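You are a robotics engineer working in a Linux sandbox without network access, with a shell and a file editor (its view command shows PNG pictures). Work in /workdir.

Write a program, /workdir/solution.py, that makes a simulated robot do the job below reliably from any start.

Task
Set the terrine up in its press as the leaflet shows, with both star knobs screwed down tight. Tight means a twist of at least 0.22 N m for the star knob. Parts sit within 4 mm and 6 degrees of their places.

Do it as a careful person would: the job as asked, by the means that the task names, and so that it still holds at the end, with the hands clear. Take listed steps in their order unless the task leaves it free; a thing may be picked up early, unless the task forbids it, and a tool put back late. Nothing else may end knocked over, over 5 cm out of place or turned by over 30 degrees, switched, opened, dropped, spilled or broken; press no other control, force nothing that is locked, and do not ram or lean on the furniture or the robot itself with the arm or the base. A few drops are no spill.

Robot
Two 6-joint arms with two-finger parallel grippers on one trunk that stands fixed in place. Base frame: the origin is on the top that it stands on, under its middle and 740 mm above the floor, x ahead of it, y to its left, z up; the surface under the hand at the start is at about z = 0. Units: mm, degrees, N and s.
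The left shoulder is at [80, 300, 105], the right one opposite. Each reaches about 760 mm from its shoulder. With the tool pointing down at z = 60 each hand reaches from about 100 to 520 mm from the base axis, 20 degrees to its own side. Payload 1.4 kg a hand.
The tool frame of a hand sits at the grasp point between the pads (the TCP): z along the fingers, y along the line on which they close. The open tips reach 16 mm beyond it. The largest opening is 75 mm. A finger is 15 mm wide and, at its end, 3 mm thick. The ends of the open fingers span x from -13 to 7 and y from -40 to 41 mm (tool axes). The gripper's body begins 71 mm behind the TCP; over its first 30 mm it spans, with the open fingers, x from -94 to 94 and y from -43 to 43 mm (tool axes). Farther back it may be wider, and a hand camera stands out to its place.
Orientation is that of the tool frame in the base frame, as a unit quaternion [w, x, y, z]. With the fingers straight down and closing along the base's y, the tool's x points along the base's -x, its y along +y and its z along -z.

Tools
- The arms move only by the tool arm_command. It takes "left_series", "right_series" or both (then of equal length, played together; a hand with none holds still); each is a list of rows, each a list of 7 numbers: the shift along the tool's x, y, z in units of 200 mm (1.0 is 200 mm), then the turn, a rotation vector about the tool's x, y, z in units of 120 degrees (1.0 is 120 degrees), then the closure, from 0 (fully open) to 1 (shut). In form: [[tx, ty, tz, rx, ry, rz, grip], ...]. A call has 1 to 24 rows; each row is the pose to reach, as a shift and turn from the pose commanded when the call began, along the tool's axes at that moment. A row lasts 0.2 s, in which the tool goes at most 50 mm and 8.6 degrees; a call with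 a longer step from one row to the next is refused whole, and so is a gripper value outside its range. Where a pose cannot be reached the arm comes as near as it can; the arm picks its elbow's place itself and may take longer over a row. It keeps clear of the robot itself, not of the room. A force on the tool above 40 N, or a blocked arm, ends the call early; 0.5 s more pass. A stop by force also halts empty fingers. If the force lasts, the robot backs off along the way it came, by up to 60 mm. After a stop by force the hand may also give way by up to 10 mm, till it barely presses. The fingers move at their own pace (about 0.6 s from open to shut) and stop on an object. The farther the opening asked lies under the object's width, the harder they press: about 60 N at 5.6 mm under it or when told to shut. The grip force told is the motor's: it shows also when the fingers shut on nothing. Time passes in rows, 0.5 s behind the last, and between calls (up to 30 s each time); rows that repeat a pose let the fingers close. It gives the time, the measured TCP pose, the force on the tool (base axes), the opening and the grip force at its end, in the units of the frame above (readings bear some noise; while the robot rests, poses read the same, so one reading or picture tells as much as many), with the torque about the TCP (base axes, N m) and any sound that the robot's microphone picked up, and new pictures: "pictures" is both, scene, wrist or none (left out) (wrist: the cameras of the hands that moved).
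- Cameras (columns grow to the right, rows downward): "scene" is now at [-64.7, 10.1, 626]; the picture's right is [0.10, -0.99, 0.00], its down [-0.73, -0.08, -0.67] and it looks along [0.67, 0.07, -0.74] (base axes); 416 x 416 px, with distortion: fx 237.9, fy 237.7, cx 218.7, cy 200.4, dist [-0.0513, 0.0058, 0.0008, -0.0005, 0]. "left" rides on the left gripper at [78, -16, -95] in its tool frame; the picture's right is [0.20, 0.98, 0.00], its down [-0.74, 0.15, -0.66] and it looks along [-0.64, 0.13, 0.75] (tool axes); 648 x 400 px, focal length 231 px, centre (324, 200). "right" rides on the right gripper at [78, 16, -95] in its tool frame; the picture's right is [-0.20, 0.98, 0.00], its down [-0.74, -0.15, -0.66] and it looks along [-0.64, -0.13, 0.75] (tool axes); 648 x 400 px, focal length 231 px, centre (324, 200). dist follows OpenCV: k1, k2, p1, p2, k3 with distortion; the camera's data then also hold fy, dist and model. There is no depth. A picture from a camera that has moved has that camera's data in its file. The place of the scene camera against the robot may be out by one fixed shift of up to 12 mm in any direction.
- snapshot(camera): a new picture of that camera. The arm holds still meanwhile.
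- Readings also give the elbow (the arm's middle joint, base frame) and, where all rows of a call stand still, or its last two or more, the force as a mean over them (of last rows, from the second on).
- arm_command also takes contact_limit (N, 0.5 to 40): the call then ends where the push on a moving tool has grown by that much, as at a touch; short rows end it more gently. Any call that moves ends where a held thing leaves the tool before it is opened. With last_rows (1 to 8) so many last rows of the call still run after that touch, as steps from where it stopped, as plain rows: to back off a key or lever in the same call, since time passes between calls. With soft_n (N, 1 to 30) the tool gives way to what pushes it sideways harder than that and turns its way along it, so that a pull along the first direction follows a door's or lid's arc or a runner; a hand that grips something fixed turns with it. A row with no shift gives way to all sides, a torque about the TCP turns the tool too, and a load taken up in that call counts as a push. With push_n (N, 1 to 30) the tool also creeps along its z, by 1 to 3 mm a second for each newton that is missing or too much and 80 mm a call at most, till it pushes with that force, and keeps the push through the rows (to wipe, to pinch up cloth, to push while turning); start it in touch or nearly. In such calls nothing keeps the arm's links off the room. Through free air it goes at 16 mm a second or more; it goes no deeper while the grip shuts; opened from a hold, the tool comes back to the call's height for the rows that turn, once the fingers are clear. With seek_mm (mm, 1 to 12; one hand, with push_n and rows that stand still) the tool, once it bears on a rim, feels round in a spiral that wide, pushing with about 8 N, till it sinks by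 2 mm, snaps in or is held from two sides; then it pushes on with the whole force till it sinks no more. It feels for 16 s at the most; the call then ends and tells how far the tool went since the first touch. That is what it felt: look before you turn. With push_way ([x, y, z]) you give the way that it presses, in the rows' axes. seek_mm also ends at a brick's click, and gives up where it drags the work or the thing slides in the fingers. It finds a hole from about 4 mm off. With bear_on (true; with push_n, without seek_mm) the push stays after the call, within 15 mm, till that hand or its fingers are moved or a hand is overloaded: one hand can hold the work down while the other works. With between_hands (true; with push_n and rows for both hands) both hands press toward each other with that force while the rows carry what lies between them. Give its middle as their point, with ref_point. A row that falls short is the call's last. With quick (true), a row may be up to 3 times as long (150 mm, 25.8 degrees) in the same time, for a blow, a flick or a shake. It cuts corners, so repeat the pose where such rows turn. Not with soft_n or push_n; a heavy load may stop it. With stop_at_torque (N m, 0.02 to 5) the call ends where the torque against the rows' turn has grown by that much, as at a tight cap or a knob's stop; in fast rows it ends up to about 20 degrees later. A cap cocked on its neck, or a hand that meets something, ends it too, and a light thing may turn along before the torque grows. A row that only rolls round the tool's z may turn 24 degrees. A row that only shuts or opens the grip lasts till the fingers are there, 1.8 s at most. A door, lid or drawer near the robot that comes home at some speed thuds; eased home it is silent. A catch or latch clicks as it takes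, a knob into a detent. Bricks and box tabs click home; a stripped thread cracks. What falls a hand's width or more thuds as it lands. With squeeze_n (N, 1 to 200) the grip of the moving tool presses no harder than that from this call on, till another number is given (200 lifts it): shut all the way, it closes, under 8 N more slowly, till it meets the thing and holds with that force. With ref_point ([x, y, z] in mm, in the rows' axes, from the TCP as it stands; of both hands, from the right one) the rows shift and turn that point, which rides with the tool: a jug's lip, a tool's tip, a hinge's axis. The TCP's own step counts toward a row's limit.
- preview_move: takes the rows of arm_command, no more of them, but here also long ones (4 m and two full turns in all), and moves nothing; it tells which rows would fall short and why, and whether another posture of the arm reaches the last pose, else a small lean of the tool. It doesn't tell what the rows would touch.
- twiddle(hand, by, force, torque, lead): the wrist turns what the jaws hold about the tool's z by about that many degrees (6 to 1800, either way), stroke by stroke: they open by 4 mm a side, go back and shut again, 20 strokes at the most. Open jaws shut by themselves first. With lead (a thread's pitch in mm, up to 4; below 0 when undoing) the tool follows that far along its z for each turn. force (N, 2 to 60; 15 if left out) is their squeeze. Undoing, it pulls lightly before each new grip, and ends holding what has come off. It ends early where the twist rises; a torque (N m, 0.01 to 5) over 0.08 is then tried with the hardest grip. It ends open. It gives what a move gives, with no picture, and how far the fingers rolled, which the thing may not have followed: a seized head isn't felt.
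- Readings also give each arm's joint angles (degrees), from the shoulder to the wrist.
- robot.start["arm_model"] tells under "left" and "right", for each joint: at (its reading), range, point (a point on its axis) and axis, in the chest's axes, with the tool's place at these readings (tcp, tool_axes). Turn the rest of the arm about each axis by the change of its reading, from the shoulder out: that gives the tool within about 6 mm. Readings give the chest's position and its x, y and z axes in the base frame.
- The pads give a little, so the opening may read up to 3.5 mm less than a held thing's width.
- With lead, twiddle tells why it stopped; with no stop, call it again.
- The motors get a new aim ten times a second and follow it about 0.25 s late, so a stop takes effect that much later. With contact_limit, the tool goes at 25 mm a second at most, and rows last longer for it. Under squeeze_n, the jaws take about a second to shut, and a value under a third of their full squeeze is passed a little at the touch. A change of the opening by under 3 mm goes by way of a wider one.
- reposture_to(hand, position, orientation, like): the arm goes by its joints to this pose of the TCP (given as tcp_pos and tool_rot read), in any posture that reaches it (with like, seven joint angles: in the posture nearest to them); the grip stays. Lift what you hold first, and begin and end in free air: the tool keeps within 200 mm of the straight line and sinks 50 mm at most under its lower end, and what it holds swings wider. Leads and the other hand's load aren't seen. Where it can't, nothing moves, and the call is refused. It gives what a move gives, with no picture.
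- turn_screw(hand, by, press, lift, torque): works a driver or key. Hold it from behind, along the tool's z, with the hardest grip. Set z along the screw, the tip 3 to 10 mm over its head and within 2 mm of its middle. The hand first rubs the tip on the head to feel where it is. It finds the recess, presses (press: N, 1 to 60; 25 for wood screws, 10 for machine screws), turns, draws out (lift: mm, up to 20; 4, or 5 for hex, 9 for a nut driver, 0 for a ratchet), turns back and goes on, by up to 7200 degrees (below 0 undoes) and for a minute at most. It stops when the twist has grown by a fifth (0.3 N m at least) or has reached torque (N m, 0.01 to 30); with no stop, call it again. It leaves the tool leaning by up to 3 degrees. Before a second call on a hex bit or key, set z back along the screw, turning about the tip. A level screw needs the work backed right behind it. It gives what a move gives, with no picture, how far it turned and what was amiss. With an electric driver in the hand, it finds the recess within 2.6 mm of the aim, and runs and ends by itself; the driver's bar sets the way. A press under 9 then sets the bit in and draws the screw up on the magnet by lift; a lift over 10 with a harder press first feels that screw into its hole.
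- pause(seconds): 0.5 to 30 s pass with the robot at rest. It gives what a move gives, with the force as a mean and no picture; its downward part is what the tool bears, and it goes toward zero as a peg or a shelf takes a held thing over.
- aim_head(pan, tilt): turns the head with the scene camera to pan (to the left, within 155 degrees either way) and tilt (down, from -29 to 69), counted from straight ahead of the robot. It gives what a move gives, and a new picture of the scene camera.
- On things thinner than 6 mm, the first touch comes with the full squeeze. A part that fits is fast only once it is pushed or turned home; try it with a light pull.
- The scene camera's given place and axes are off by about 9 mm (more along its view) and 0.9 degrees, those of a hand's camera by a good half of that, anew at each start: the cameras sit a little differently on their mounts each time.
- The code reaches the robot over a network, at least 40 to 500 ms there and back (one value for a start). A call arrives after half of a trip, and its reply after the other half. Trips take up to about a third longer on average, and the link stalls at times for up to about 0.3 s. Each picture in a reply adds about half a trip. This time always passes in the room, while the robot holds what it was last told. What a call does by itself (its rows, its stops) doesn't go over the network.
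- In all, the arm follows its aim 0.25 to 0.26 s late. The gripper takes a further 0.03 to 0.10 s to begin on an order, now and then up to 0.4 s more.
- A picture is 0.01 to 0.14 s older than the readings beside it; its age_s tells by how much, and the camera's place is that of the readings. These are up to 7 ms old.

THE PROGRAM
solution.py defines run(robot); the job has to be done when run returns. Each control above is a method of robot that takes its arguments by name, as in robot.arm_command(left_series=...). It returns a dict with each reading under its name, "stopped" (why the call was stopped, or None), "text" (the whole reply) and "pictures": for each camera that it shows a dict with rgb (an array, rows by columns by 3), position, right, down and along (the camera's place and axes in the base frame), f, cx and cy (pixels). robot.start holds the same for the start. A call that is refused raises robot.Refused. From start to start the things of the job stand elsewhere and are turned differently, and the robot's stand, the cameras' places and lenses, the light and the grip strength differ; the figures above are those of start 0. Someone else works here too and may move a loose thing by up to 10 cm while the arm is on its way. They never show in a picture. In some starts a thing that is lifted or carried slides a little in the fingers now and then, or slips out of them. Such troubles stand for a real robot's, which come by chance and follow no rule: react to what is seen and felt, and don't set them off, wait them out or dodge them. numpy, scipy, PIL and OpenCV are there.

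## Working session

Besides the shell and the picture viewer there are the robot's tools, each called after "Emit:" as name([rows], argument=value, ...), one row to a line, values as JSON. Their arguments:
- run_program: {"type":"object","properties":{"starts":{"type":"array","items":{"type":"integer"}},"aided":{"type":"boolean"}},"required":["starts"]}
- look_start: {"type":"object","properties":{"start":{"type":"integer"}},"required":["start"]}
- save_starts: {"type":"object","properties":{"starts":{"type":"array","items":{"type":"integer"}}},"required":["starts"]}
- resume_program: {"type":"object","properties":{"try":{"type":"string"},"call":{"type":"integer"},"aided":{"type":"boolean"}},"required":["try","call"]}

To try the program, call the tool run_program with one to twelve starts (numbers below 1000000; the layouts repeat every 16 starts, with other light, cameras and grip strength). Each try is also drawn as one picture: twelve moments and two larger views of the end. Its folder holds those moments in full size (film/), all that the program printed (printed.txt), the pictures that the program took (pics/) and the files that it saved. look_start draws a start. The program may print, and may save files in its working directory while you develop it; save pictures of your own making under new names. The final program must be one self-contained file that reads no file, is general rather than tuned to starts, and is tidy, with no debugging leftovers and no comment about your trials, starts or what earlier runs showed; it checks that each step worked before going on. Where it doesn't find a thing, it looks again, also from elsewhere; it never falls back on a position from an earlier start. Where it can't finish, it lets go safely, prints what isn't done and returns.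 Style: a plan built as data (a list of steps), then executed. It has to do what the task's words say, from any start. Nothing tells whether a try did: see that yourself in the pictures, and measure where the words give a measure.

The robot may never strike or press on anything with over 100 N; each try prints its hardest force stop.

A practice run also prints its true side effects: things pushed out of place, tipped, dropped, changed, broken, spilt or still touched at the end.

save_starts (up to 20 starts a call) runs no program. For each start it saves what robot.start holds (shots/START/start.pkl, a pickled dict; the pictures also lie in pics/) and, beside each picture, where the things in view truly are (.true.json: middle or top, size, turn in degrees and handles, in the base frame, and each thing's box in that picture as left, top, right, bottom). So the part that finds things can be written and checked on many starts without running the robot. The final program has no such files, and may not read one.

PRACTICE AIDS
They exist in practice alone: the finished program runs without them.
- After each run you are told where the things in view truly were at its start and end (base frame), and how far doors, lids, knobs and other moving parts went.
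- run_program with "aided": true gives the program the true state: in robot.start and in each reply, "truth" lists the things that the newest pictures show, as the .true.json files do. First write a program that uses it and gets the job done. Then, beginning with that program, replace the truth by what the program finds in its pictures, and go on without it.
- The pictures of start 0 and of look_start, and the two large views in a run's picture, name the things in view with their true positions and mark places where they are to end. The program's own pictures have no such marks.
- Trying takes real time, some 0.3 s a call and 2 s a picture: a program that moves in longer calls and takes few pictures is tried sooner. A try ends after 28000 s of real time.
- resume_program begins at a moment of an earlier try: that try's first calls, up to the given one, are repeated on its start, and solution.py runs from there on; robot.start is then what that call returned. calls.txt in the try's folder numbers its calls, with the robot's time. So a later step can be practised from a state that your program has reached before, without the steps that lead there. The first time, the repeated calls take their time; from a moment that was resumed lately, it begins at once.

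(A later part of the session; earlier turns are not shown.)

Emit:
run_program(starts=[0], aided=true)

```text
start 0: the program crashed; ended at 19 s after 19 calls; force stops 0; side effects: none; picture: runs/002_start0/film.png
truly, at the start (base frame, mm): terrine press middle [380.0, 17.0, 67.0], turned -2.0 degrees; drip tray middle [287.0, 258.0, 10.0], turned 164.0 degrees; terrine mould middle [557.0, 241.0, 30.0], turned -169.0 degrees; pressing plate middle [565.0, -399.0, 18.0], turned 59.0 degrees; bridge bar middle [553.0, -83.0, 6.0], turned -92.0 degrees; pusher block middle [465.0, -233.0, 20.0], turned -140.0 degrees; pusher block middle [399.0, -230.0, 20.0], turned 143.0 degrees; star knob middle [405.0, -93.0, 12.0], turned -155.0 degrees; star knob middle [290.0, -199.0, 12.0], turned -136.0 degrees; tart shell middle [357.0, -487.0, 12.0], turned 124.0 degrees; salmon cone middle [463.0, -518.0, 49.0], turned 90.0 degrees; tart shell middle [277.0, -487.0, 12.0], turned 90.0 degrees; avocado cone middle [527.0, -518.0, 49.0], turned 90.0 degrees; pastry tray middle [317.0, -527.0, 6.0], turned -90.0 degrees; cone stand middle [495.0, -550.0, 15.0], turned -90.0 degrees; tart shell middle [357.0, -567.0, 12.0], turned 141.0 degrees
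truly, at the end (base frame, mm): terrine press middle [380.0, 17.0, 67.0], turned -2.0 degrees; drip tray middle [287.0, 258.0, 10.0], turned 164.0 degrees; terrine mould middle [557.0, 241.0, 30.0], turned -169.0 degrees; pressing plate middle [565.0, -399.0, 18.0], turned 59.0 degrees; bridge bar middle [553.0, -83.0, 6.0], turned -92.0 degrees; pusher block middle [465.0, -233.0, 20.0], turned -140.0 degrees; pusher block middle [399.0, -230.0, 20.0], turned 143.0 degrees; star knob middle [405.0, -93.0, 12.0], turned -155.0 degrees; star knob middle [290.0, -199.0, 12.0], turned -136.0 degrees; tart shell middle [357.0, -487.0, 12.0], turned 124.0 degrees; salmon cone middle [463.0, -518.0, 49.0], turned 90.0 degrees; tart shell middle [277.0, -487.0, 12.0], turned 90.0 degrees; avocado cone middle [527.0, -518.0, 49.0], turned 90.0 degrees; pastry tray middle [317.0, -527.0, 6.0], turned -90.0 degrees; salmon cone middle [463.0, -582.0, 49.0], turned 90.0 degrees; cone stand middle [495.0, -550.0, 15.0], turned -90.0 degrees
5.1, 146.6]
right_tool_rot: [-0.012, 0.002, 1.0, 0.004]
right_wrist_force: [-5.1, 0.5, -3.7]
right_wrist_torque: [0.02, -0.09, 0.03]
right_gripper_width: 74.9
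right_gripper_force: 0.1
right_joint angles: [0.5, 26.5, 0.0, 67.1, 87.7, 89.5, 0.6]
right_elbow: [197.9, -299.1, 341.1]
right hand out of reach, approached as far as the arm can: row 1 (row 1: joint 4 at its end (1 is at the shoulder); short by 7.0 mm and 0.0 degrees)
right joints allow a turn about the tool's z of: [120.0, -120.0]
chest position: [-0.1, 0.1, 105.0]
chest axes: [[1.0, 0.0, 0.0], [0.0, 1.0, 0.0], [0.0, 0.0, 1.0]]
head pan, tilt: [6.0, 47.6]
every row is in reach
cmd [ 560. -200.  290.] err [ -0.5  -1.9 -81.3] [ 0.2  2.1 -0.1] None
cmd [560. -90. 290.] err [ -2.6  -1.3 -73.5] [0.5 1.  0.1] None
cmd [560.  20. 290.] err [ -3.3 -46.5 -82.4] [-0.2  2.5  0.5] None
cmd [560.  20. 210.] err [ -3.  -45.2 -77.7] [0.4 1.6 0.4] None
cmd [560. -90. 210.] err [ -2.5 -44.  -82.1] [ 0.2  2.  -0.5] None
cmd [ 560. -200.  210.] err [ -2.8 -43.7 -81.4] [ 0.4  2.1 -0.6] None
taken
cmd [ 400. -295.  220.] err [ -4.1 -41.8 -73.5] [ 0.5  0.8 -0.3] None
time_s: 18.2
left_tcp_pos: [395.9, 294.8, 112.6]
left_tool_rot: [-0.01, -0.001, 1.0, -0.004]
left_wrist_force: [1.5, 0.4, -0.2]
left_wrist_torque: [-0.01, -0.01, 0.01]
left_gripper_width: 74.9
left_gripper_force: 0.0
left_joint angles: [0.6, 25.3, 0.0, 76.7, 79.2, 89.6, 0.7]
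left_elbow: [193.1, 299.0, 344.0]
right_tcp_pos: [396.0, -336.9, 146.6]
right_tool_rot: [-0.006, 0.003, 1.0, 0.004]
right_wrist_force: [-4.2, 0.8, -1.5]
right_wrist_torque: [-0.01, -0.03, -0.03]
right_gripper_width: 74.9
right_gripper_force: 0.0
right_joint angles: [-5.8, 26.3, 0.0, 67.4, 87.1, 89.5, -5.5]
right_elbow: [195.9, -313.9, 341.8]
chest position: [-0.1, 0.1, 105.0]
chest axes: [[1.0, 0.0, 0.0], [0.0, 1.0, 0.0], [0.0, 0.0, 1.0]]
head pan, tilt: [0.1, 55.0]
Traceback (most recent call last):
  File "solution.py", line 34, in run
    o=robot.reposture_to(hand='right',position=[400,-295,200],orientation=[0,0,1,0]); print(o['text'])
Refused: it found no way there; nothing moved
```

```bash
cd /workdir; ls -R runs | head -60; cat runs/002_start0/printed.txt | head -70; cat runs/002_start0/calls.txt | cut -c1-250
```

```text
runs:
002_start0

runs/002_start0:
calls.txt
film
film.png
pics
printed.txt
solution.py

runs/002_start0/film:
00_0s.png
01_0s.png
02_5s.png
03_5s.png
04_10s.png
05_10s.png
06_17s.png
07_17s.png
08_18s.png
09_18s.png
10_19s.png
11_19s.png

runs/002_start0/pics:
000_left.json
000_left.png
000_right.json
000_right.png
000_scene.json
000_scene.png
007_right.json
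007_right.png
009_right.json
009_right.png
011_right.json
011_right.png
014_right.json
014_right.png
016_right.json
016_right.png
018_right.json
018_right.png
021_scene.json
021_scene.png
/workdir/runs/002_start0 ['Refused', 'start']
time_s: 1.6
left_tcp_pos: [395.9, 294.8, 112.6]
left_tool_rot: [-0.01, -0.001, 1.0, -0.004]
left_wrist_force: [-0.8, -0.5, -0.7]
left_mean force: [0.02, 0.02, 0.0]
left_wrist_torque: [0.05, 0.04, 0.02]
left_gripper_width: 74.9
left_gripper_force: 0.1
left_joint angles: [0.6, 25.3, 0.0, 76.7, 79.2, 89.6, 0.7]
left_elbow: [193.1, 299.0, 344.0]
right_tcp_pos: [396.6, -294.9, 119.8]
right_tool_rot: [-0.017, 0.001, 1.0, 0.004]
right_wrist_force: [-0.5, 0.1, -0.6]
right_mean force: [-0.01, -0.08, 0.16]
right_wrist_torque: [-0.01, -0.02, 0.06]
right_gripper_width: 74.9
right_gripper_force: 0.0
right_joint angles: [0.5, 26.3, 0.0, 73.7, 82.0, 89.5, 0.6]
right_elbow: [197.1, -299.2, 342.1]
chest position: [-0.1, 0.1, 105.0]
chest axes: [[1.0, 0.0, 0.0], [0.0, 1.0, 0.0], [0.0, 0.0, 1.0]]
head pan, tilt: [6.0, 47.6]
dict_keys(['stopped', 'text', 'time_s', 'left_tcp_pos', 'left_tool_rot', 'left_wrist_force', 'left_mean force', 'left_wrist_torque', 'left_gripper_width', 'left_gripper_force', 'left_joint angles', 'left_elbow', 'right_tcp_pos', 'right_tool_rot', 'right_wrist_force', 'right_mean force', 'right_wrist_torque', 'right_gripper_width', 'right_gripper_force', 'right_joint angles', 'right_elbow', 'chest position', 'chest axes', 'head pan, tilt', 'truth', 'pictures'])
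{'stopped': None, 'text': 'right hand would fall short: row 2 (row 2: joint 4 at its end (1 is at the shoulder); short by 357.0 mm and 0.0 degrees; no clear posture reaches the last pose from here)', 'right hand would fall short': 'row 2 (row 2: joint 4 at its end (1 is at the shoulder); short by 357.0 mm and 0.0 degrees; no clear posture reaches the last pose from here)', 'truth': [{'name': 'terrine press', 'centre': [380.0, 17.0, 67.0], 'size': [270.0, 116.0, 134.0], 'yaw': -2.0, 'tilt': 0, 'foot_top_z': [0.0, 134.0]}, {'name': 'drip tray', 'centre': [287.0, 258.0, 10.0], 'size': [190.0, 85.0, 20.0], 'yaw': 164.0, 'tilt': 0, 'foot_top_z': [0.0, 20.0]}, {'name': 'terrine mould', 'centre': [557.0, 241.0, 30.0], 'size': [160.0, 56.0, 60.0], 'yaw': -169.0, 'tilt': 0, 'foot_top_z': [0.0, 60.0]}, {'name': 'pressing plate', 'centre': [565.0, -399.0, 18.0], 'size': [151.0, 47.0, 36.0], 'yaw': 59.0, 'tilt': 0, 'foot_top_z': [0.0, 36.0]}, {'name': 'bridge bar', 'centre': [553.0, -83.0, 6.0], 'size': [266.0, 28.0, 12.0], 'yaw': -92.0, 'tilt': 0, 'foot_top_z': [0.0, 12.0]}, {'name': 'pusher block', 'centre': [465.0, -233.0, 20.0], 'size': [25.0, 25.0, 40.0], 'yaw': -140.0, 'tilt': 0, 'foot_top_z': [0.0, 40.0]}, {'name': 'pusher block', 'centre': [399.0, -230.0, 20.0], 'size': [25.0, 25.0, 40.0], 'yaw': 143.0, 'tilt': 0, 'foot_top_z': [0.0, 40.0]}, {'name': 'star knob', 'centre': [405.0, -93.0, 12.0], 'size': [42.0, 40.0, 24.0], 'yaw': -155.0, 'tilt': 0, 'foot_top_z': [0.0, 24.0]}, {'name': 'star knob', 'centre': [290.0, -199.0, 12.0], 'size': [42.0, 40.0, 24.0], 'yaw': -136.0, 'tilt': 0, 'foot_top_z': [0.0, 24.0]}, {'name': 'tart shell', 'centre': [357.0, -487.0, 12.0], 'size': [50.0, 50.0, 16.0], 'yaw': 124.0, 'tilt': 0, 'foot_top_z': [4.0, 20.0]}, {'name': 'salmon cone', 'centre':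 [463.0, -518.0, 49.0], 'size': [32.0, 32.0, 90.0], 'yaw': 90.0, 'tilt': 0, 'foot_top_z': [4.0, 94.0]}, {'name': 'tart shell', 'centre': [277.0, -487.0, 12.0], 'size': [50.0, 50.0, 16.0], 'yaw': 90.0, 'tilt': 0, 'foot_top_z': [4.0, 20.0]}, {'name': 'avocado cone', 'centre': [527.0, -518.0, 49.0], 'size': [32.0, 32.0, 90.0], 'yaw': 90.0, 'tilt': 0, 'foot_top_z': [4.0, 94.0]}, {'name': 'pastry tray', 'centre': [317.0, -527.0, 6.0], 'size': [185.0, 185.0, 11.0], 'yaw': -90.0, 'tilt': 0, 'foot_top_z': [0.0, 11.0]}, {'name': 'cone stand', 'centre': [495.0, -550.0, 15.0], 'size': [110.0, 110.0, 30.0], 'yaw': -90.0, 'tilt': 0, 'foot_top_z': [0.0, 30.0]}, {'name': 'tart shell', 'centre': [357.0, -567.0, 12.0], 'size': [50.0, 50.0, 16.0], 'yaw': 141.0, 'tilt': 0, 'foot_top_z': [4.0, 20.0]}], 'pictures': {}}
cmd [ 400. -295.  220.] err [ -3.3  -0.1 -73.4] [ 0.5  1.4 -0.2] None
time_s: 2.8
left_tcp_pos: [395.9, 294.8, 112.6]
left_tool_rot: [-0.01, -0.001, 1.0, -0.004]
left_wrist_force: [0.2, 0.0, -0.4]
left_wrist_torque: [-0.01, -0.03, -0.01]
left_gripper_width: 74.9
left_gripper_force: 0.1
left_joint angles: [0.6, 25.3, 0.0, 76.7, 79.2, 89.6, 0.7]
left_elbow: [193.1, 299.0, 344.0]
right_tcp_pos: [396.7, -295.1, 146.6]
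right_tool_rot: [-0.012, 0.002, 1.0, 0.004]
right_wrist_force: [-5.1, 0.5, -3.7]
right_wrist_torque: [0.02, -0.09, 0.03]
right_gripper_width: 74.9
right_gripper_force: 0.1
right_joint angles: [0.5, 26.5, 0.0, 67.1, 87.7, 89.5, 0.6]
right_elbow: [197.9, -299.1, 341.1]
right hand out of reach, approached as far as the arm can: row 1 (row 1: joint 4 at its end (1 is at the shoulder); short by 7.0 mm and 0.0 degrees)
right joints allow a turn about the tool's z of: [120.0, -120.0]
chest position: [-0.1, 0.1, 105.0]
chest axes: [[1.0, 0.0, 0.0], [0.0, 1.0, 0.0], [0.0, 0.0, 1.0]]
head pan, tilt: [6.0, 47.6]
every row is in reach
cmd [ 560. -200.  290.] err [ -0.5  -1.9 -81.3] [ 0.2  2.1 -0.1] None
cmd [560. -90. 290.] err [ -2.6  -1.3 -73.5] [0.5 1.  0.1] None
cmd [560.  20. 290.] err [ -3.3 -46.5 -82.4] [-0.2  2.5  0.5] None
cmd [560.  20. 210.] err [ -3.  -45.2 -77.7] [0.4 1.6 0.4] None
cmd [560. -90. 210.] err [ -2.5 -44.  -82.1] [ 0.2  2.  -0.5] None
cmd [ 560. -200.  210.] err [ -2.8 -43.7 -81.4] [ 0.4  2.1 -0.6] None
taken
cmd [ 400. -295.  220.] err [ -4.1 -41.8 -73.5] [ 0.5  0.8 -0.3] None
time_s: 18.2
left_tcp_pos: [395.9, 294.8, 112.6]
left_tool_rot: [-0.01, -0.001, 1.0, -0.004]
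left_wrist_force: [1.5, 0.4, -0.2]
left_wrist_torque: [-0.01, -0.01, 0.01]
left_gripper_width: 74.9
left_gripper_force: 0.0
left_joint angles: [0.6, 25.3, 0.0, 76.7, 79.2, 89.6, 0.7]
left_elbow: [193.1, 299.0, 344.0]
right_tcp_pos: [396.0, -336.9, 146.6]
right_tool_rot: [-0.006, 0.003, 1.0, 0.004]
right_wrist_force: [-4.2, 0.8, -1.5]
right_wrist_torque: [-0.01, -0.03, -0.03]
1 1.6 s pause
2 1.9 s preview_move
3 2.8 s arm_command
4 3.0 s preview_move
5 5.2 s arm_command
6 5.4 s snapshot
7 7.1 s arm_command
8 7.3 s snapshot
9 8.8 s arm_command
10 9.0 s snapshot
11 10.5 s arm_command
12 10.7 s snapshot
13 12.4 s arm_command
14 12.6 s snapshot
15 14.3 s arm_command
16 14.5 s snapshot
17 16.9 s arm_command
18 18.2 s aim_head
```

View /workdir/runs/002_start0/film.png

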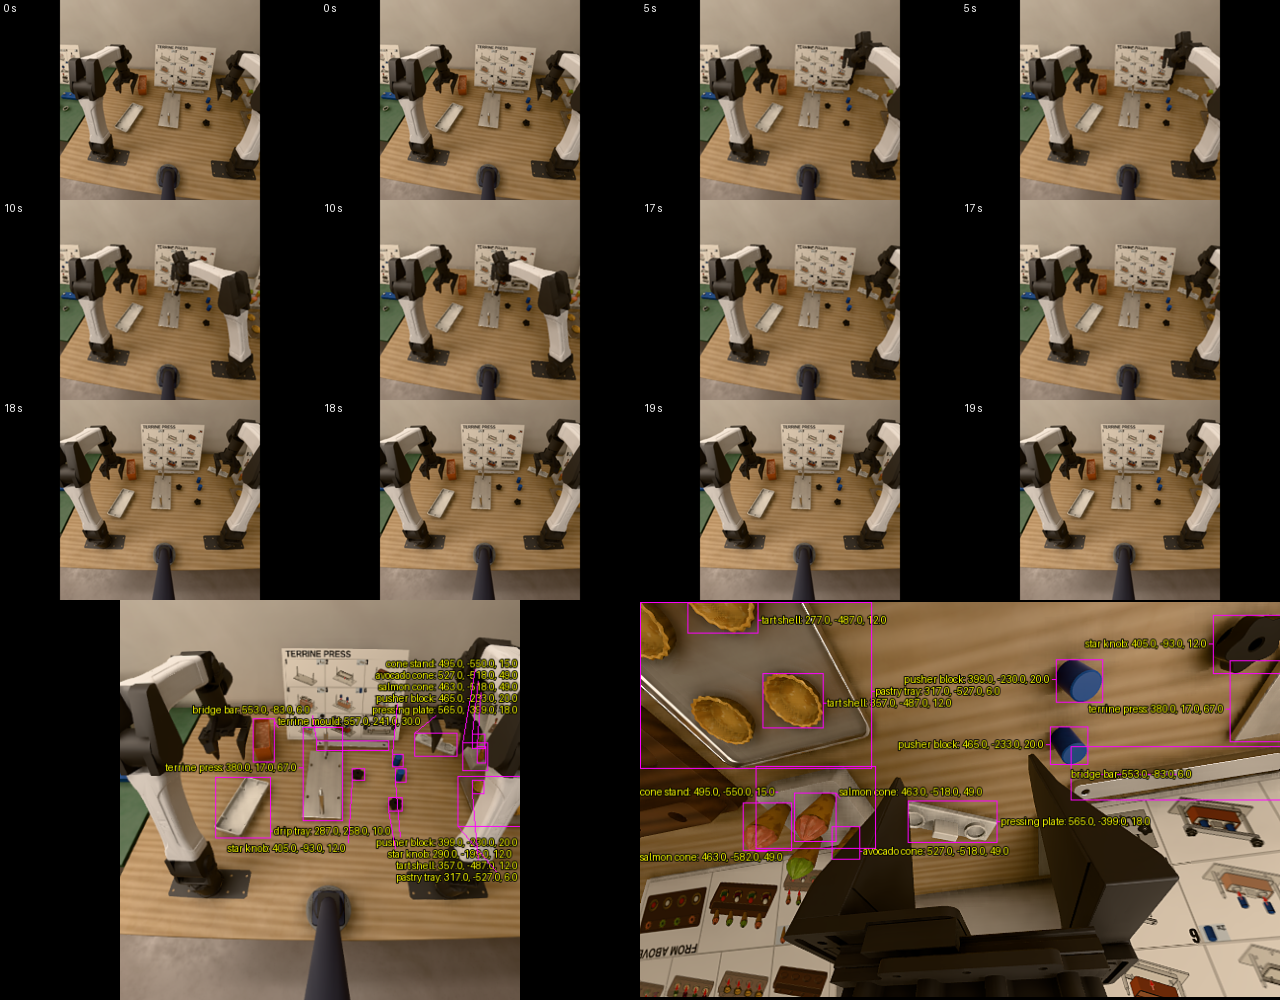

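```bash
cd /workdir; cat > dev/mont.py <<'E'
import sys,cv2,numpy as np
out=sys.argv[1];cols=int(sys.argv[2]);sc=float(sys.argv[3]);rot=int(sys.argv[4])
ims=[]
for f in sys.argv[5:]:
    im=cv2.imread(f)
    if rot: im=im[::-1,::-1].copy()
    im=cv2.resize(im,None,fx=sc,fy=sc,interpolation=cv2.INTER_CUBIC if sc>1 else cv2.INTER_AREA)
    cv2.putText(im,f.split('/')[-1][:-4],(3,14),0,.5,(0,255,255),1)
    ims.append(im)
H=max(i.shape[0] for i in ims);W=max(i.shape[1] for i in ims)
ims=[cv2.copyMakeBorder(i,0,H-i.shape[0],0,W-i.shape[1],0) for i in ims]
while len(ims)%cols: ims.append(np.zeros_like(ims[0]))
cv2.imwrite(out,np.vstack([np.hstack(ims[i:i+cols]) for i in range(0,len(ims),cols)]))
E
python3 dev/mont.py v/a.png 2 1.3 1 runs/002_start0/pics/0{07,09,11,14,16,18}_right.png
```

```text
(no output)
```

View /workdir/v/a.png

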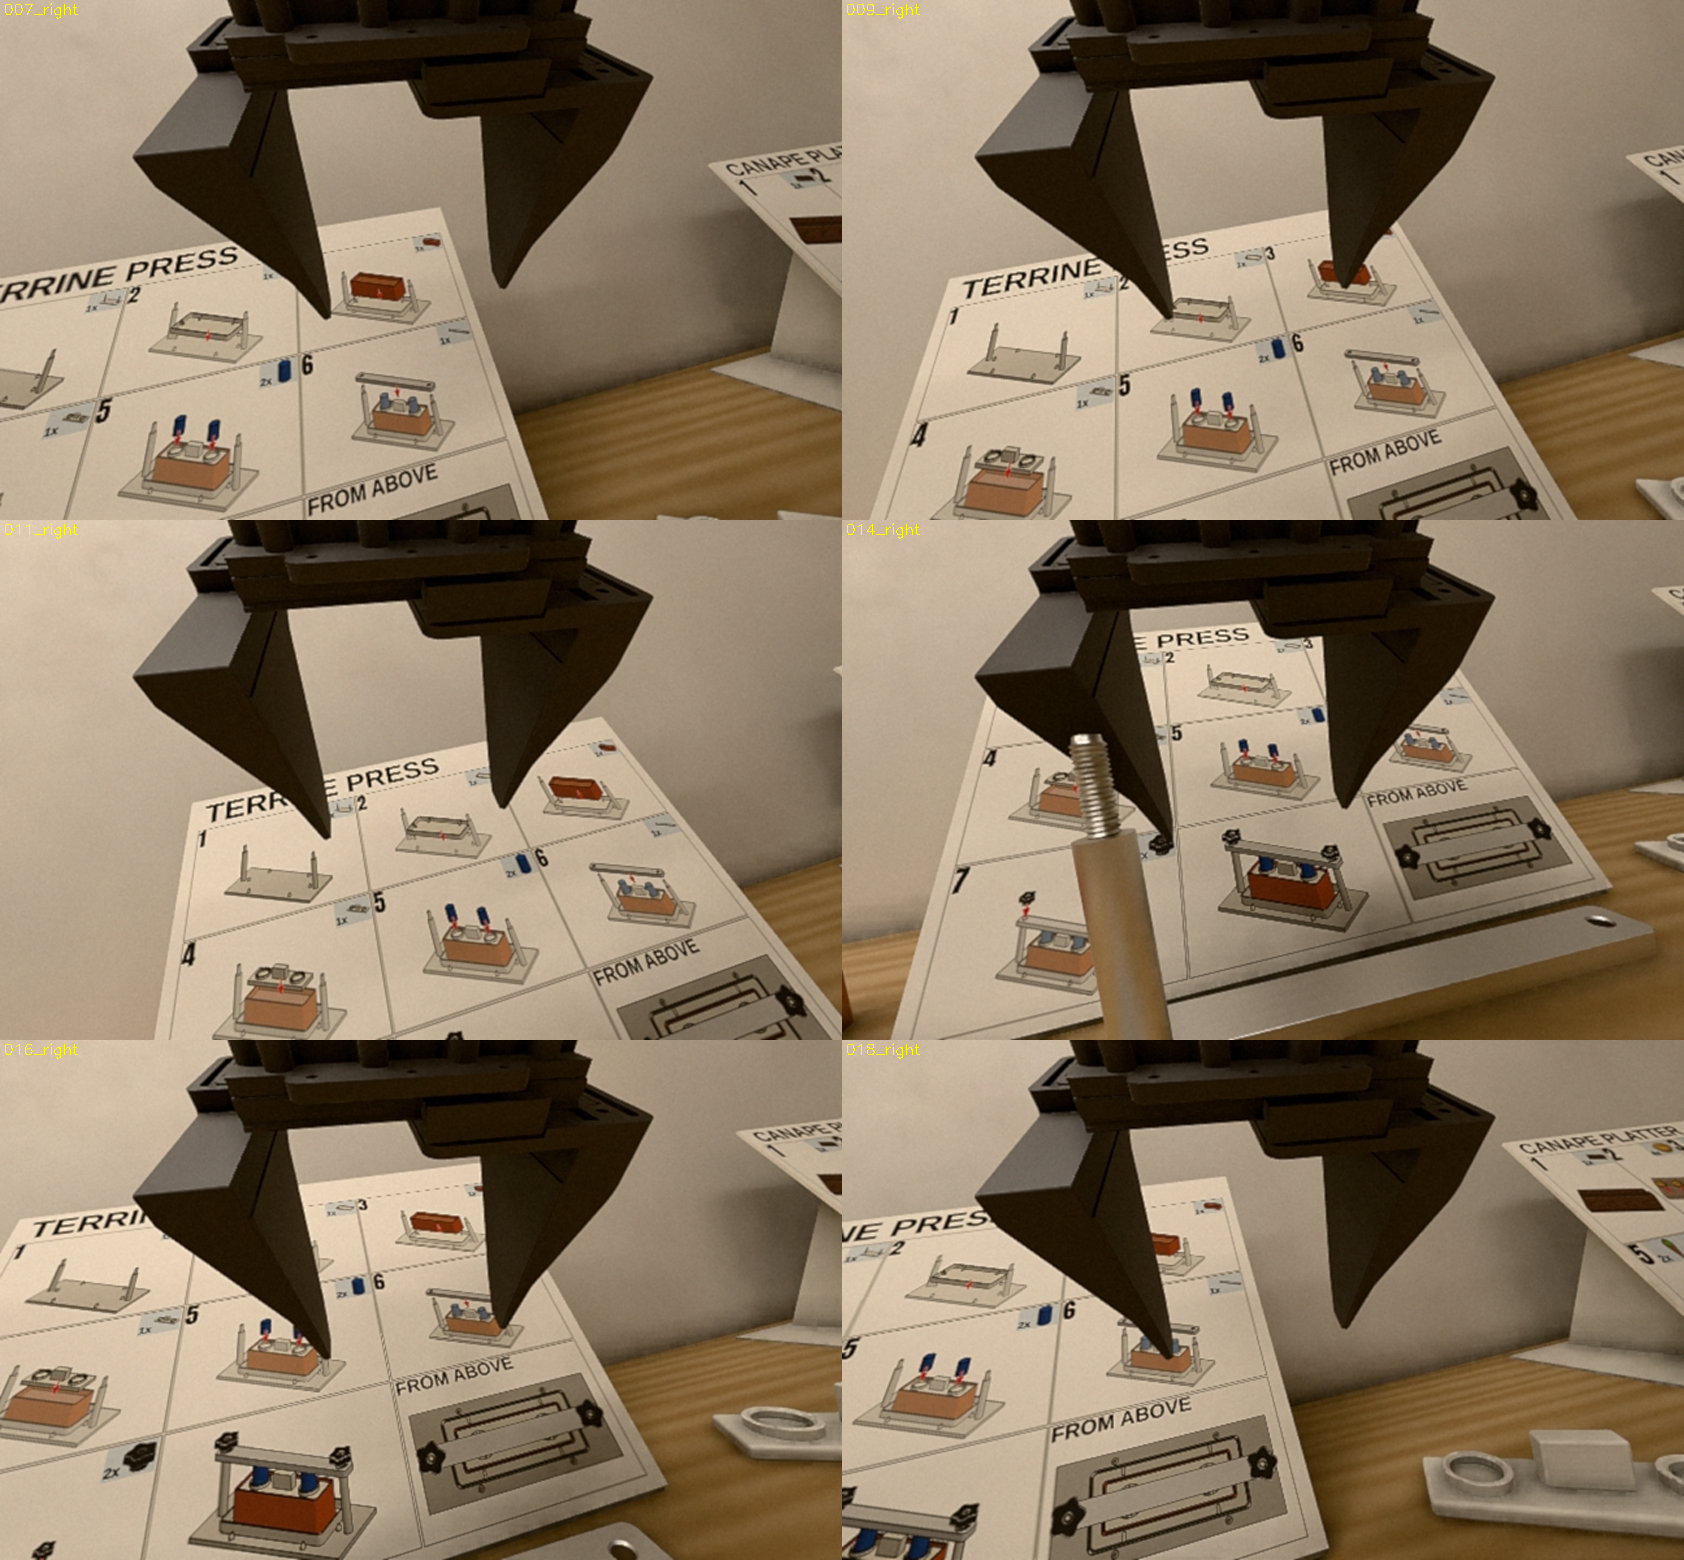

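```bash
cd /workdir; cat > dev/kin0.py <<'E'
import pickle,numpy as np
from scipy.spatial.transform import Rotation as Rot
np.set_printoptions(precision=2,suppress=True,linewidth=150)
def fk(m,q):
    R=np.eye(3);t=np.zeros(3);pts=[];axs=[]
    for i in range(7):
        a=np.array(m['axis'][i]);p=np.array(m['point'][i])
        pts.append(R@p+t);axs.append(R@a)
        if np.linalg.norm(a)<.5: continue
        r=Rot.from_rotvec(a/np.linalg.norm(a)*np.radians(q[i]-m['at'][i])).as_matrix()
        t=t+R@(p-r@p);R=R@r
    return R@np.array(m['tcp'])+t,R@np.array(m['tool_axes']).T,np.array(pts),np.array(axs)
for i in [0,1,6]:
  s=pickle.load(open(f'shots/{i}/start.pkl','rb'))
  for h in ['left','right']:
    m=s['arm_model'][h]
    p,R,pts,axs=fk(m,[0,0,0,90,90,90,0]);print(h,p,R.ravel());print(np.hstack([pts,axs]))
m=pickle.load(open(f'shots/0/start.pkl','rb'))['arm_model']['right']
print(fk(m,[0.5, 26.5, 0.0, 67.1, 87.7, 89.5, 0.6])[0],fk(m,[-5.8, 26.3, 0.0, 67.4, 87.1, 89.5, -5.5])[0])
E
python3 dev/kin0.py
```

```text
left [281.01 299.99  83.67] [-1.  0. -0. -0.  1.  0.  0. -0. -1.]
[[ 60.   300.   -40.9    0.     0.    -1.  ]
 [ 80.   299.99   0.     0.     1.     0.  ]
 [ 80.   299.99   0.     0.     0.     0.  ]
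 [ 79.94 299.97 264.02   0.     1.    -0.  ]
 [324.94 299.99 324.02   0.     1.     0.  ]
 [364.45 299.96 250.     1.    -0.    -0.  ]
 [324.96 299.94 214.69   0.    -0.     1.  ]]
right [ 280.96 -300.03   83.69] [-1. -0. -0. -0.  1.  0.  0.  0. -1.]
[[  60.   -300.    -40.9     0.      0.      1.  ]
 [  80.   -299.97   -0.     -0.      1.      0.  ]
 [  80.   -299.97   -0.      0.      0.      0.  ]
 [  79.98 -299.95  264.     -0.      1.      0.  ]
 [ 325.01 -299.96  323.99   -0.      1.      0.  ]
 [ 364.48 -299.97  249.96   -1.     -0.      0.  ]
 [ 325.03 -300.05  214.73   -0.      0.     -1.  ]]
left [281.03 300.02  83.74] [-1. -0.  0. -0.  1. -0. -0. -0. -1.]
[[ 60.   300.   -40.9    0.     0.    -1.  ]
 [ 80.   299.99   0.    -0.     1.     0.  ]
 [ 80.   299.99   0.     0.     0.     0.  ]
 [ 79.97 299.96 264.06  -0.     1.     0.  ]
 [324.98 299.98 324.1   -0.     1.    -0.  ]
 [364.5  300.05 250.04   1.     0.     0.  ]
 [324.97 300.01 214.79  -0.     0.     1.  ]]
right [ 280.94 -299.99   83.72] [-1. -0. -0. -0.  1.  0.  0.  0. -1.]
[[  60.   -300.    -40.9     0.      0.      1.  ]
 [  80.04 -299.99    0.     -0.      1.      0.  ]
 [  80.04 -299.99    0.      0.      0.      0.  ]
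 [  79.95 -300.02  264.04   -0.      1.     -0.  ]
 [ 325.01 -299.95  324.04   -0.      1.      0.  ]
 [ 364.5  -299.97  250.07   -1.     -0.      0.  ]
 [ 324.93 -299.96  214.73   -0.      0.     -1.  ]]
left [280.94 300.01  83.7 ] [-1. -0. -0. -0.  1.  0.  0. -0. -1.]
[[ 60.   300.   -40.9    0.     0.    -1.  ]
 [ 80.   299.96  -0.    -0.     1.     0.  ]
 [ 80.   299.96   0.     0.     0.     0.  ]
 [ 79.97 299.95 264.03  -0.     1.     0.  ]
 [324.94 300.02 324.    -0.     1.     0.  ]
 [364.49 300.03 250.02   1.     0.    -0.  ]
 [325.02 300.   214.7    0.    -0.     1.  ]]
right [ 281.02 -299.96   83.72] [-1. -0. -0. -0.  1. -0. -0. -0. -1.]
[[  60.   -300.    -40.9     0.      0.      1.  ]
 [  80.   -299.95    0.     -0.      1.      0.  ]
 [  80.   -299.95    0.      0.      0.      0.  ]
 [  79.94 -300.    264.06   -0.      1.      0.  ]
 [ 324.94 -299.94  323.96   -0.      1.      0.  ]
 [ 364.52 -300.02  250.03   -1.     -0.      0.  ]
 [ 325.01 -299.99  214.73   -0.     -0.     -1.  ]]
[ 396.57 -295.18   41.53] [ 396.13 -336.96   41.04]
```

```bash
cd /workdir; cat > dev/base.py <<'E'
import numpy as np, cv2, pickle, os
from scipy.spatial.transform import Rotation as Rot
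np.set_printoptions(precision=2,suppress=True,linewidth=170)
R0=np.diag([-1.,1,-1])
def q2R(q): return Rot.from_quat([q[1],q[2],q[3],q[0]]).as_matrix()
def R2q(R): x=Rot.from_matrix(R).as_quat(); return [x[3],x[0],x[1],x[2]]
def rx(a): c,s=np.cos(np.radians(a)),np.sin(np.radians(a)); return np.array([[1,0,0],[0,c,-s],[0,s,c]])
def ry(a): c,s=np.cos(np.radians(a)),np.sin(np.radians(a)); return np.array([[c,0,s],[0,1,0],[-s,0,c]])
def rz(a): c,s=np.cos(np.radians(a)),np.sin(np.radians(a)); return np.array([[c,-s,0],[s,c,0],[0,0,1]])
def T(R=np.eye(3),p=(0,0,0)):
    M=np.eye(4);M[:3,:3]=R;M[:3,3]=p;return M
def inv(M): return T(M[:3,:3].T,-M[:3,:3].T@M[:3,3])
def rv(R): return Rot.from_matrix(R[:3,:3]).as_rotvec(degrees=True)
def ori(yaw,tilt=0): return rz(yaw)@ry(-tilt)@R0
SG={'left':1,'right':-1}
LO=np.array([-148,-88,2,-88,2,-118.]);HI=np.array([148,118,175,88,178,118.])
def fk(h,q,links=False):
    s=SG[h];Z=rz(-s*q[0]);S=np.array([60,300*s,105.])+Z@[20,0,0]
    E=S+Z@ry(q[1])@[0,0,264.];P=E+Z@ry(q[1]+q[2]-90)@[245,0,60.]
    A=Z@ry(q[1]+q[2]+q[3]-180);W=P+A@[0,0,-74.]
    R=A@rx(s*(q[4]-90))@rz(s*q[5])@R0
    M=T(R,W+R@[44,0,166.3])
    return (M,np.array([S,E,P,W])) if links else M
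L2=np.hypot(245,60);B2=np.degrees(np.arctan2(60,245))
def ik(h,M):
    s=SG[h];R=M[:3,:3];W=M[:3,3]-R@[44,0,166.3]-[60,300*s,105]
    psi=np.degrees(np.arctan2(W[1],W[0]));L=rz(-psi)@R@R0
    phi=np.degrees(np.arctan2(L[0,2],L[2,2]));al=np.degrees(np.arcsin(-L[1,2]));ga=np.degrees(np.arctan2(L[1,0],L[1,1]))
    r=np.hypot(W[0],W[1])-20+74*np.sin(np.radians(phi));z=W[2]+74*np.cos(np.radians(phi))
    d=np.hypot(r,z)
    if d>264+L2-1 or d<40: return None
    q2=np.degrees(np.arctan2(r,z)-np.arccos((264**2+d*d-L2*L2)/(2*264*d)))
    bend=np.degrees(np.arccos((d*d-264**2-L2*L2)/(2*264*L2)));q3=bend+B2
    return np.array([-s*psi,q2,q3,phi+180-q2-q3,90+s*al,s*ga])
def margin(q): return -99 if q is None else min((q-LO).min(),(HI-q).min())
def cam_T(p): 
    R=np.array([p['right'],p['down'],p['along']],float).T
    u,_,v=np.linalg.svd(R); return T(u@v,p['position'])
def joints(o,h): return np.array(o[h+'_joint angles'])[[0,1,3,4,5,6]]
def tcp(o,h): return T(q2R(o[h+'_tool_rot']),o[h+'_tcp_pos'])
E
cat > dev/t1.py <<'E'
from base import *
for i in [0,1]:
  s=pickle.load(open(f'../shots/{i}/start.pkl','rb'))
  for h in SG:
    print(fk(h,joints(s,h))[:3,3],s[h+'_tcp_pos'],rv(inv(fk(h,joints(s,h)))@tcp(s,h)),ik(h,tcp(s,h)),joints(s,h))
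    print((inv(tcp(s,h))@cam_T(s['pictures'][h])).round(4).tolist())
for h in SG:
  q=np.array([20,30,80,60,70,40.]);print(ik(h,fk(h,q)))
for z in [20,60,100,130,150,170,200]:
  o=[]
  for t in [0,5,10,20,30,45,60,75]:
    rs=[r for r in range(0,800,5) if margin(ik('left',T(ori(0,t),[60+r,300,z])))>1]
    o.append((t,min(rs),max(rs)) if rs else None)
  print(z,o)
E
cd dev; python3 t1.py
```

```text
[395.89 294.78 112.11] [395.9, 295.1, 112.6] [ 0.07 -0.06 -0.01] [ 0.52 25.25 76.66 79.24 89.53  0.63] [ 0.6 25.3 76.7 79.2 89.6  0.7]
[[0.2039, -0.7385, -0.6426, 77.749], [0.979, 0.1541, 0.1335, -16.1134], [0.0005, -0.6564, 0.7544, -95.0381], [0.0, 0.0, 0.0, 1.0]]
[ 396.28 -295.15  119.61] [396.6, -295.2, 119.8] [ 0.02 -0.06  0.12] [ 0.49 26.32 73.61 82.01 89.52  0.71] [ 0.5 26.3 73.7 82.  89.5  0.6]
[[-0.2015, -0.7382, -0.6438, 78.1358], [0.9795, -0.1515, -0.1329, 16.164], [0.0006, -0.6574, 0.7536, -94.8726], [0.0, 0.0, 0.0, 1.0]]
[397.12 295.44 112.74] [397.0, 295.1, 112.6] [0.07 0.01 0.1 ] [ 0.53 25.28 76.56 79.07 89.53  0.53] [ 0.5 25.3 76.5 79.1 89.6  0.6]
[[0.2029, -0.7391, -0.6422, 77.8347], [0.9792, 0.1525, 0.1339, -16.6673], [-0.0011, -0.6561, 0.7547, -95.2367], [0.0, 0.0, 0.0, 1.0]]
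[ 188.27 -628.85  116.83] [188.5, -628.8, 116.7] [-0.04  0.05  0.04] [-62.06  21.68  80.63  77.25  90.63 -61.71] [-62.1  21.6  80.7  77.2  90.6 -61.8]
[[-0.2026, -0.7382, -0.6435, 77.9694], [0.9793, -0.1519, -0.1341, 15.7946], [0.0013, -0.6573, 0.7536, -94.8334], [0.0, 0.0, 0.0, 1.0]]
[20. 30. 80. 60. 70. 40.]
[20. 30. 80. 60. 70. 40.]
20 [(0, 0, 460), (5, 0, 485), (10, 0, 505), (20, 20, 550), (30, 55, 595), (45, 130, 660), (60, 260, 715), (75, 330, 755)]
60 [(0, 10, 440), (5, 10, 465), (10, 15, 490), (20, 25, 535), (30, 50, 580), (45, 105, 645), (60, 175, 705), (75, 310, 750)]
100 [(0, 40, 405), (5, 40, 440), (10, 40, 470), (20, 40, 515), (30, 50, 565), (45, 90, 635), (60, 155, 695), (75, 215, 745)]
130 [(0, 80, 370), (5, 70, 410), (10, 65, 445), (20, 55, 500), (30, 50, 545), (45, 90, 620), (60, 130, 685), (75, 205, 735)]
150 [(0, 110, 335), (5, 95, 385), (10, 85, 425), (20, 70, 485), (30, 55, 535), (45, 90, 610), (60, 125, 675), (75, 190, 730)]
170 [(0, 170, 275), (5, 130, 350), (10, 110, 400), (20, 85, 470), (30, 65, 520), (45, 90, 600), (60, 125, 670), (75, 180, 725)]
200 [None, None, (10, 170, 335), (20, 115, 440), (30, 85, 500), (45, 90, 580), (60, 125, 650), (75, 150, 715)]
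```

```bash
cd /workdir; cat > dev/mv0.py <<'E'
CAM={h:T(np.array([[0.2029*s,-0.7386,-0.643],[0.9792,0.1523*s,0.1336*s],[0,-0.6567,0.7541]]),[78,-16*s,-95]) for h,s in SG.items()}
for h in CAM:
    u,_,v=np.linalg.svd(CAM[h][:3,:3]);CAM[h][:3,:3]=u@v
LOG=[]
class Arm:
    def __init__(s,robot,h):
        s.r=robot;s.h=h;s.g=0
        s.o=robot.reposture_to(hand=h,position=robot.start[h+'_tcp_pos'],orientation=robot.start[h+'_tool_rot']) if False else robot.start
        s.cmd=tcp(robot.start,h)
    def rows(s,poses,**kw):
        while poses:
            part,poses=poses[:24],poses[24:]
            rows=[[*((inv(s.cmd)@M)[:3,3]/200),*(rv(inv(s.cmd)@M)/120),s.g] for M in part]
            s.o=o=s.r.arm_command(**{s.h+'_series':[[float(x) for x in r] for r in rows]},**kw)
            s.cmd=part[-1]
            if o['stopped'] or 'out of reach' in o['text']: print('!!',o['text']); s.cmd=tcp(o,s.h); break
        LOG.append(dict(kind='move',h=s.h,cmd=s.cmd,qc=ik(s.h,s.cmd),q=joints(o,s.h),tcp=tcp(o,s.h),f=o[s.h+'_wrist_force'],tq=o[s.h+'_wrist_torque']))
        return o
    def joint(s,q,hold=2,**kw):
        q0=ik(s.h,s.cmd);n=1
        while True:
            P=[fk(s.h,q0+(q-q0)*i/n) for i in range(n+1)]
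            if all(np.linalg.norm(a[:3,3]-b[:3,3])<40 and np.linalg.norm(rv(inv(a)@b))<8 for a,b in zip(P,P[1:])): break
            n+=1
        return s.rows(P[1:]+P[-1:]*hold,**kw)
    def line(s,M,step=30,hold=2,**kw):
        D=inv(s.cmd)@M;r=rv(D);n=int(max(np.linalg.norm(D[:3,3])/step,np.linalg.norm(r)/8))+1
        P=[s.cmd@T(Rot.from_rotvec(r*i/n,degrees=True).as_matrix(),D[:3,3]*i/n) for i in range(1,n+1)]
        return s.rows(P+P[-1:]*hold,**kw)
    def snap(s,tag='',cam=None):
        cam=cam or s.h
        o=s.r.snapshot(camera=cam);p=o['pictures'][cam]
        LOG.append(dict(kind='pic',tag=tag,h=cam,pic=p,truth=o.get('truth'),cmd=s.cmd,**{k:v for k,v in s.o.items() if k.startswith(('left','right'))}));return p
GP=np.array([[x,y,z] for x,y,z in [(0,40,16),(0,-40,16),(-94,43,-71),(-94,-43,-71),(110,45,-75),(110,-45,-75),(110,0,-120),(0,70,-60),(0,-70,-60)]],float)
def low(M): return (GP@M[:3,:3].T+M[:3,3])[:,2].min()
def save(): pickle.dump(LOG,open('log.pkl','wb'))
E
cat > dev/e1.py <<'E'
def views(h,tgt,n,rng,dist,zmin,seen):
    out=[]
    while len(out)<n:
        az=rng.uniform(-180,180);R=rz(az)@ry(-rng.uniform(-25,40))@rx(rng.uniform(-25,25))@R0
        ray=(T(R)@CAM[h])[:3,:3]@[rng.uniform(-.3,.3),rng.uniform(-.55,-.4),1];ray/=np.linalg.norm(ray)
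        M=T(R,np.array(tgt)-ray*rng.uniform(*dist)-R@CAM[h][:3,3])
        q=ik(h,M)
        seen[0]+=1
        if seen[0]>60000: break
        if margin(q)>4 and low(M)>zmin and abs(q[0])<100 and M[0,3]<570: out.append(q)
    seen[0]=0
    return sorted(out,key=lambda q:q[5])
def safe(A,q,zmin):
    q0=ik(A.h,A.cmd)
    if min(low(fk(A.h,q0+(q-q0)*t)) for t in np.linspace(0,1,20))<zmin-3:
        for a in (q0,q):
            b=a.copy();b[1]=min(b[1],15);b[2]=50;b[3]=80;A.joint(b,hold=0)
    A.joint(q)
def run(robot):
    rng=np.random.default_rng(0)
    A={h:Arm(robot,h) for h in SG}
    tr={}
    for t in robot.start['truth']: tr.setdefault(t['name'],t)
    park={h:np.array([-60*1,-20,75,85,90,0.]) for h in SG}
    for h in SG:
        A[h].joint(np.array([0,0,70,80,90,0.]));A[h].joint(park[h])
    for pan in (0,30,-30):
        o=robot.aim_head(pan=pan,tilt=55);LOG.append(dict(kind='pic',tag='scene',h='scene',pic=o['pictures']['scene'],truth=o.get('truth')))
    for h,items in [('left',[('terrine press',12,(260,330),160),('drip tray',4,(170,220),70),('terrine mould',4,(150,200),85)]),('right',[('terrine press',12,(260,330),160),('star knob',3,(130,170),60),('pusher block',2,(130,170),60),('pressing plate',4,(160,220),110)])]:
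        A[h].joint(np.array([0,0,70,80,90,0.]))
        for name,n,d,zmin in items:
            c=np.array(tr[name]['centre']);c[2]=min(c[2],30)
            if name=='star knob': c=np.array([290,-199,12.])
            if name=='pusher block': c=np.array([399,-230,20.])
            for q in views(h,c,n,rng,d,zmin,[0]):
                safe(A[h],q,160);A[h].snap(name)
        safe(A[h],park[h],160)
    save()
E
cat dev/base.py dev/mv0.py dev/e1.py > solution.py
```

```text
(no output)
```

Emit:
run_program(starts=[0], aided=true)

```text
start 0: the program ran to its end; ended at 165 s after 129 calls; force stops 0; side effects: none; picture: runs/003_start0/film.png
truly, at the start (base frame, mm): terrine press middle [380.0, 17.0, 67.0], turned -2.0 degrees; drip tray middle [287.0, 258.0, 10.0], turned 164.0 degrees; terrine mould middle [557.0, 241.0, 30.0], turned -169.0 degrees; pressing plate middle [565.0, -399.0, 18.0], turned 59.0 degrees; bridge bar middle [553.0, -83.0, 6.0], turned -92.0 degrees; pusher block middle [465.0, -233.0, 20.0], turned -140.0 degrees; pusher block middle [399.0, -230.0, 20.0], turned 143.0 degrees; star knob middle [405.0, -93.0, 12.0], turned -155.0 degrees; star knob middle [290.0, -199.0, 12.0], turned -136.0 degrees; tart shell middle [357.0, -487.0, 12.0], turned 124.0 degrees; salmon cone middle [463.0, -518.0, 49.0], turned 90.0 degrees; tart shell middle [277.0, -487.0, 12.0], turned 90.0 degrees; avocado cone middle [527.0, -518.0, 49.0], turned 90.0 degrees; pastry tray middle [317.0, -527.0, 6.0], turned -90.0 degrees; cone stand middle [495.0, -550.0, 15.0], turned -90.0 degrees; tart shell middle [357.0, -567.0, 12.0], turned 141.0 degrees
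truly, at the end (base frame, mm): terrine press middle [380.0, 17.0, 67.0], turned -2.0 degrees; drip tray middle [287.0, 258.0, 10.0], turned 164.0 degrees; terrine mould middle [557.0, 241.0, 30.0], turned -169.0 degrees; pressing plate middle [565.0, -399.0, 18.0], turned 59.0 degrees; bridge bar middle [553.0, -83.0, 6.0], turned -92.0 degrees; pusher block middle [465.0, -233.0, 20.0], turned -140.0 degrees; pusher block middle [399.0, -230.0, 20.0], turned 143.0 degrees; star knob middle [405.0, -93.0, 12.0], turned -155.0 degrees; star knob middle [290.0, -199.0, 12.0], turned -136.0 degrees
_force: [0.0, 0.3, 0.8]
right_wrist_torque: [0.0, -0.06, 0.0]
right_gripper_width: 74.9
right_gripper_force: 0.1
right_joint angles: [40.0, -45.5, 0.0, 73.8, 87.5, 93.1, 24.9]
right_elbow: [-69.0, -408.1, 290.1]
right hand out of reach, approached as far as the arm can: row 1 (row 1: joint 4 at its end (1 is at the shoulder); short by 18.0 mm and 6.0 degrees)
right joints allow a turn about the tool's z of: [10.0, -10.0]
chest position: [-0.1, 0.1, 105.0]
chest axes: [[1.0, 0.0, 0.0], [0.0, 1.0, 0.0], [0.0, 0.0, 1.0]]
head pan, tilt: [-30.0, 54.9]
!! time_s: 163.5
left_tcp_pos: [107.2, 240.8, 404.0]
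left_tool_rot: [0.426, -0.183, 0.804, -0.372]
left_wrist_force: [-0.1, -0.1, 0.5]
left_wrist_torque: [0.04, 0.01, -0.04]
left_gripper_width: 74.9
left_gripper_force: 0.1
left_joint angles: [32.7, -52.3, 0.0, 75.9, 87.6, 94.1, 55.6]
left_elbow: [-98.8, 401.8, 267.0]
right_tcp_pos: [124.4, -231.3, 390.4]
right_tool_rot: [0.458, -0.095, 0.843, 0.267]
right_wrist_force: [-0.1, 1.1, 3.1]
right_wrist_torque: [-0.01, -0.02, 0.06]
right_gripper_width: 74.9
right_gripper_force: 0.1
right_joint angles: [38.6, -46.1, 0.0, 74.7, 87.4, 91.7, 24.7]
right_elbow: [-72.9, -406.0, 288.0]
right hand out of reach, approached as far as the arm can: row 1 (row 1: joint 4 at its end (1 is at the shoulder); short by 20.0 mm and 5.0 degrees)
right joints allow a turn about the tool's z of: [10.0, -10.0]
chest position: [-0.1, 0.1, 105.0]
chest axes: [[1.0, 0.0, 0.0], [0.0, 1.0, 0.0], [0.0, 0.0, 1.0]]
head pan, tilt: [-30.0, 54.9]
!! time_s: 164.8
left_tcp_pos: [107.2, 240.8, 404.0]
left_tool_rot: [0.426, -0.183, 0.804, -0.372]
left_wrist_force: [-0.8, 0.1, 1.3]
left_wrist_torque: [-0.01, -0.02, -0.02]
left_gripper_width: 74.9
left_gripper_force: 0.0
left_joint angles: [32.7, -52.3, 0.0, 75.9, 87.6, 94.1, 55.6]
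left_elbow: [-98.8, 401.8, 267.0]
right_tcp_pos: [123.3, -231.1, 386.8]
right_tool_rot: [0.45, -0.095, 0.845, 0.271]
right_wrist_force: [-0.3, -0.1, 0.5]
right_wrist_torque: [-0.04, -0.02, -0.01]
right_gripper_width: 74.9
right_gripper_force: 0.1
right_joint angles: [40.6, -46.5, 0.0, 75.6, 87.5, 92.8, 26.0]
right_elbow: [-70.0, -412.2, 287.2]
right hand out of reach, approached as far as the arm can: row 1 (row 1: joint 4 at its end (1 is at the shoulder); short by 18.0 mm and 7.0 degrees)
right joints allow a turn about the tool's z of: [10.0, -10.0]
chest position: [-0.1, 0.1, 105.0]
chest axes: [[1.0, 0.0, 0.0], [0.0, 1.0, 0.0], [0.0, 0.0, 1.0]]
head pan, tilt: [-30.0, 54.9]
```

```bash
cd /workdir; ls runs; ls runs/*/ | tail; 
```

```text
002_start0
003_start0
solution.py

runs/003_start0/:
calls.txt
film
film.png
log.pkl
pics
printed.txt
solution.py
```

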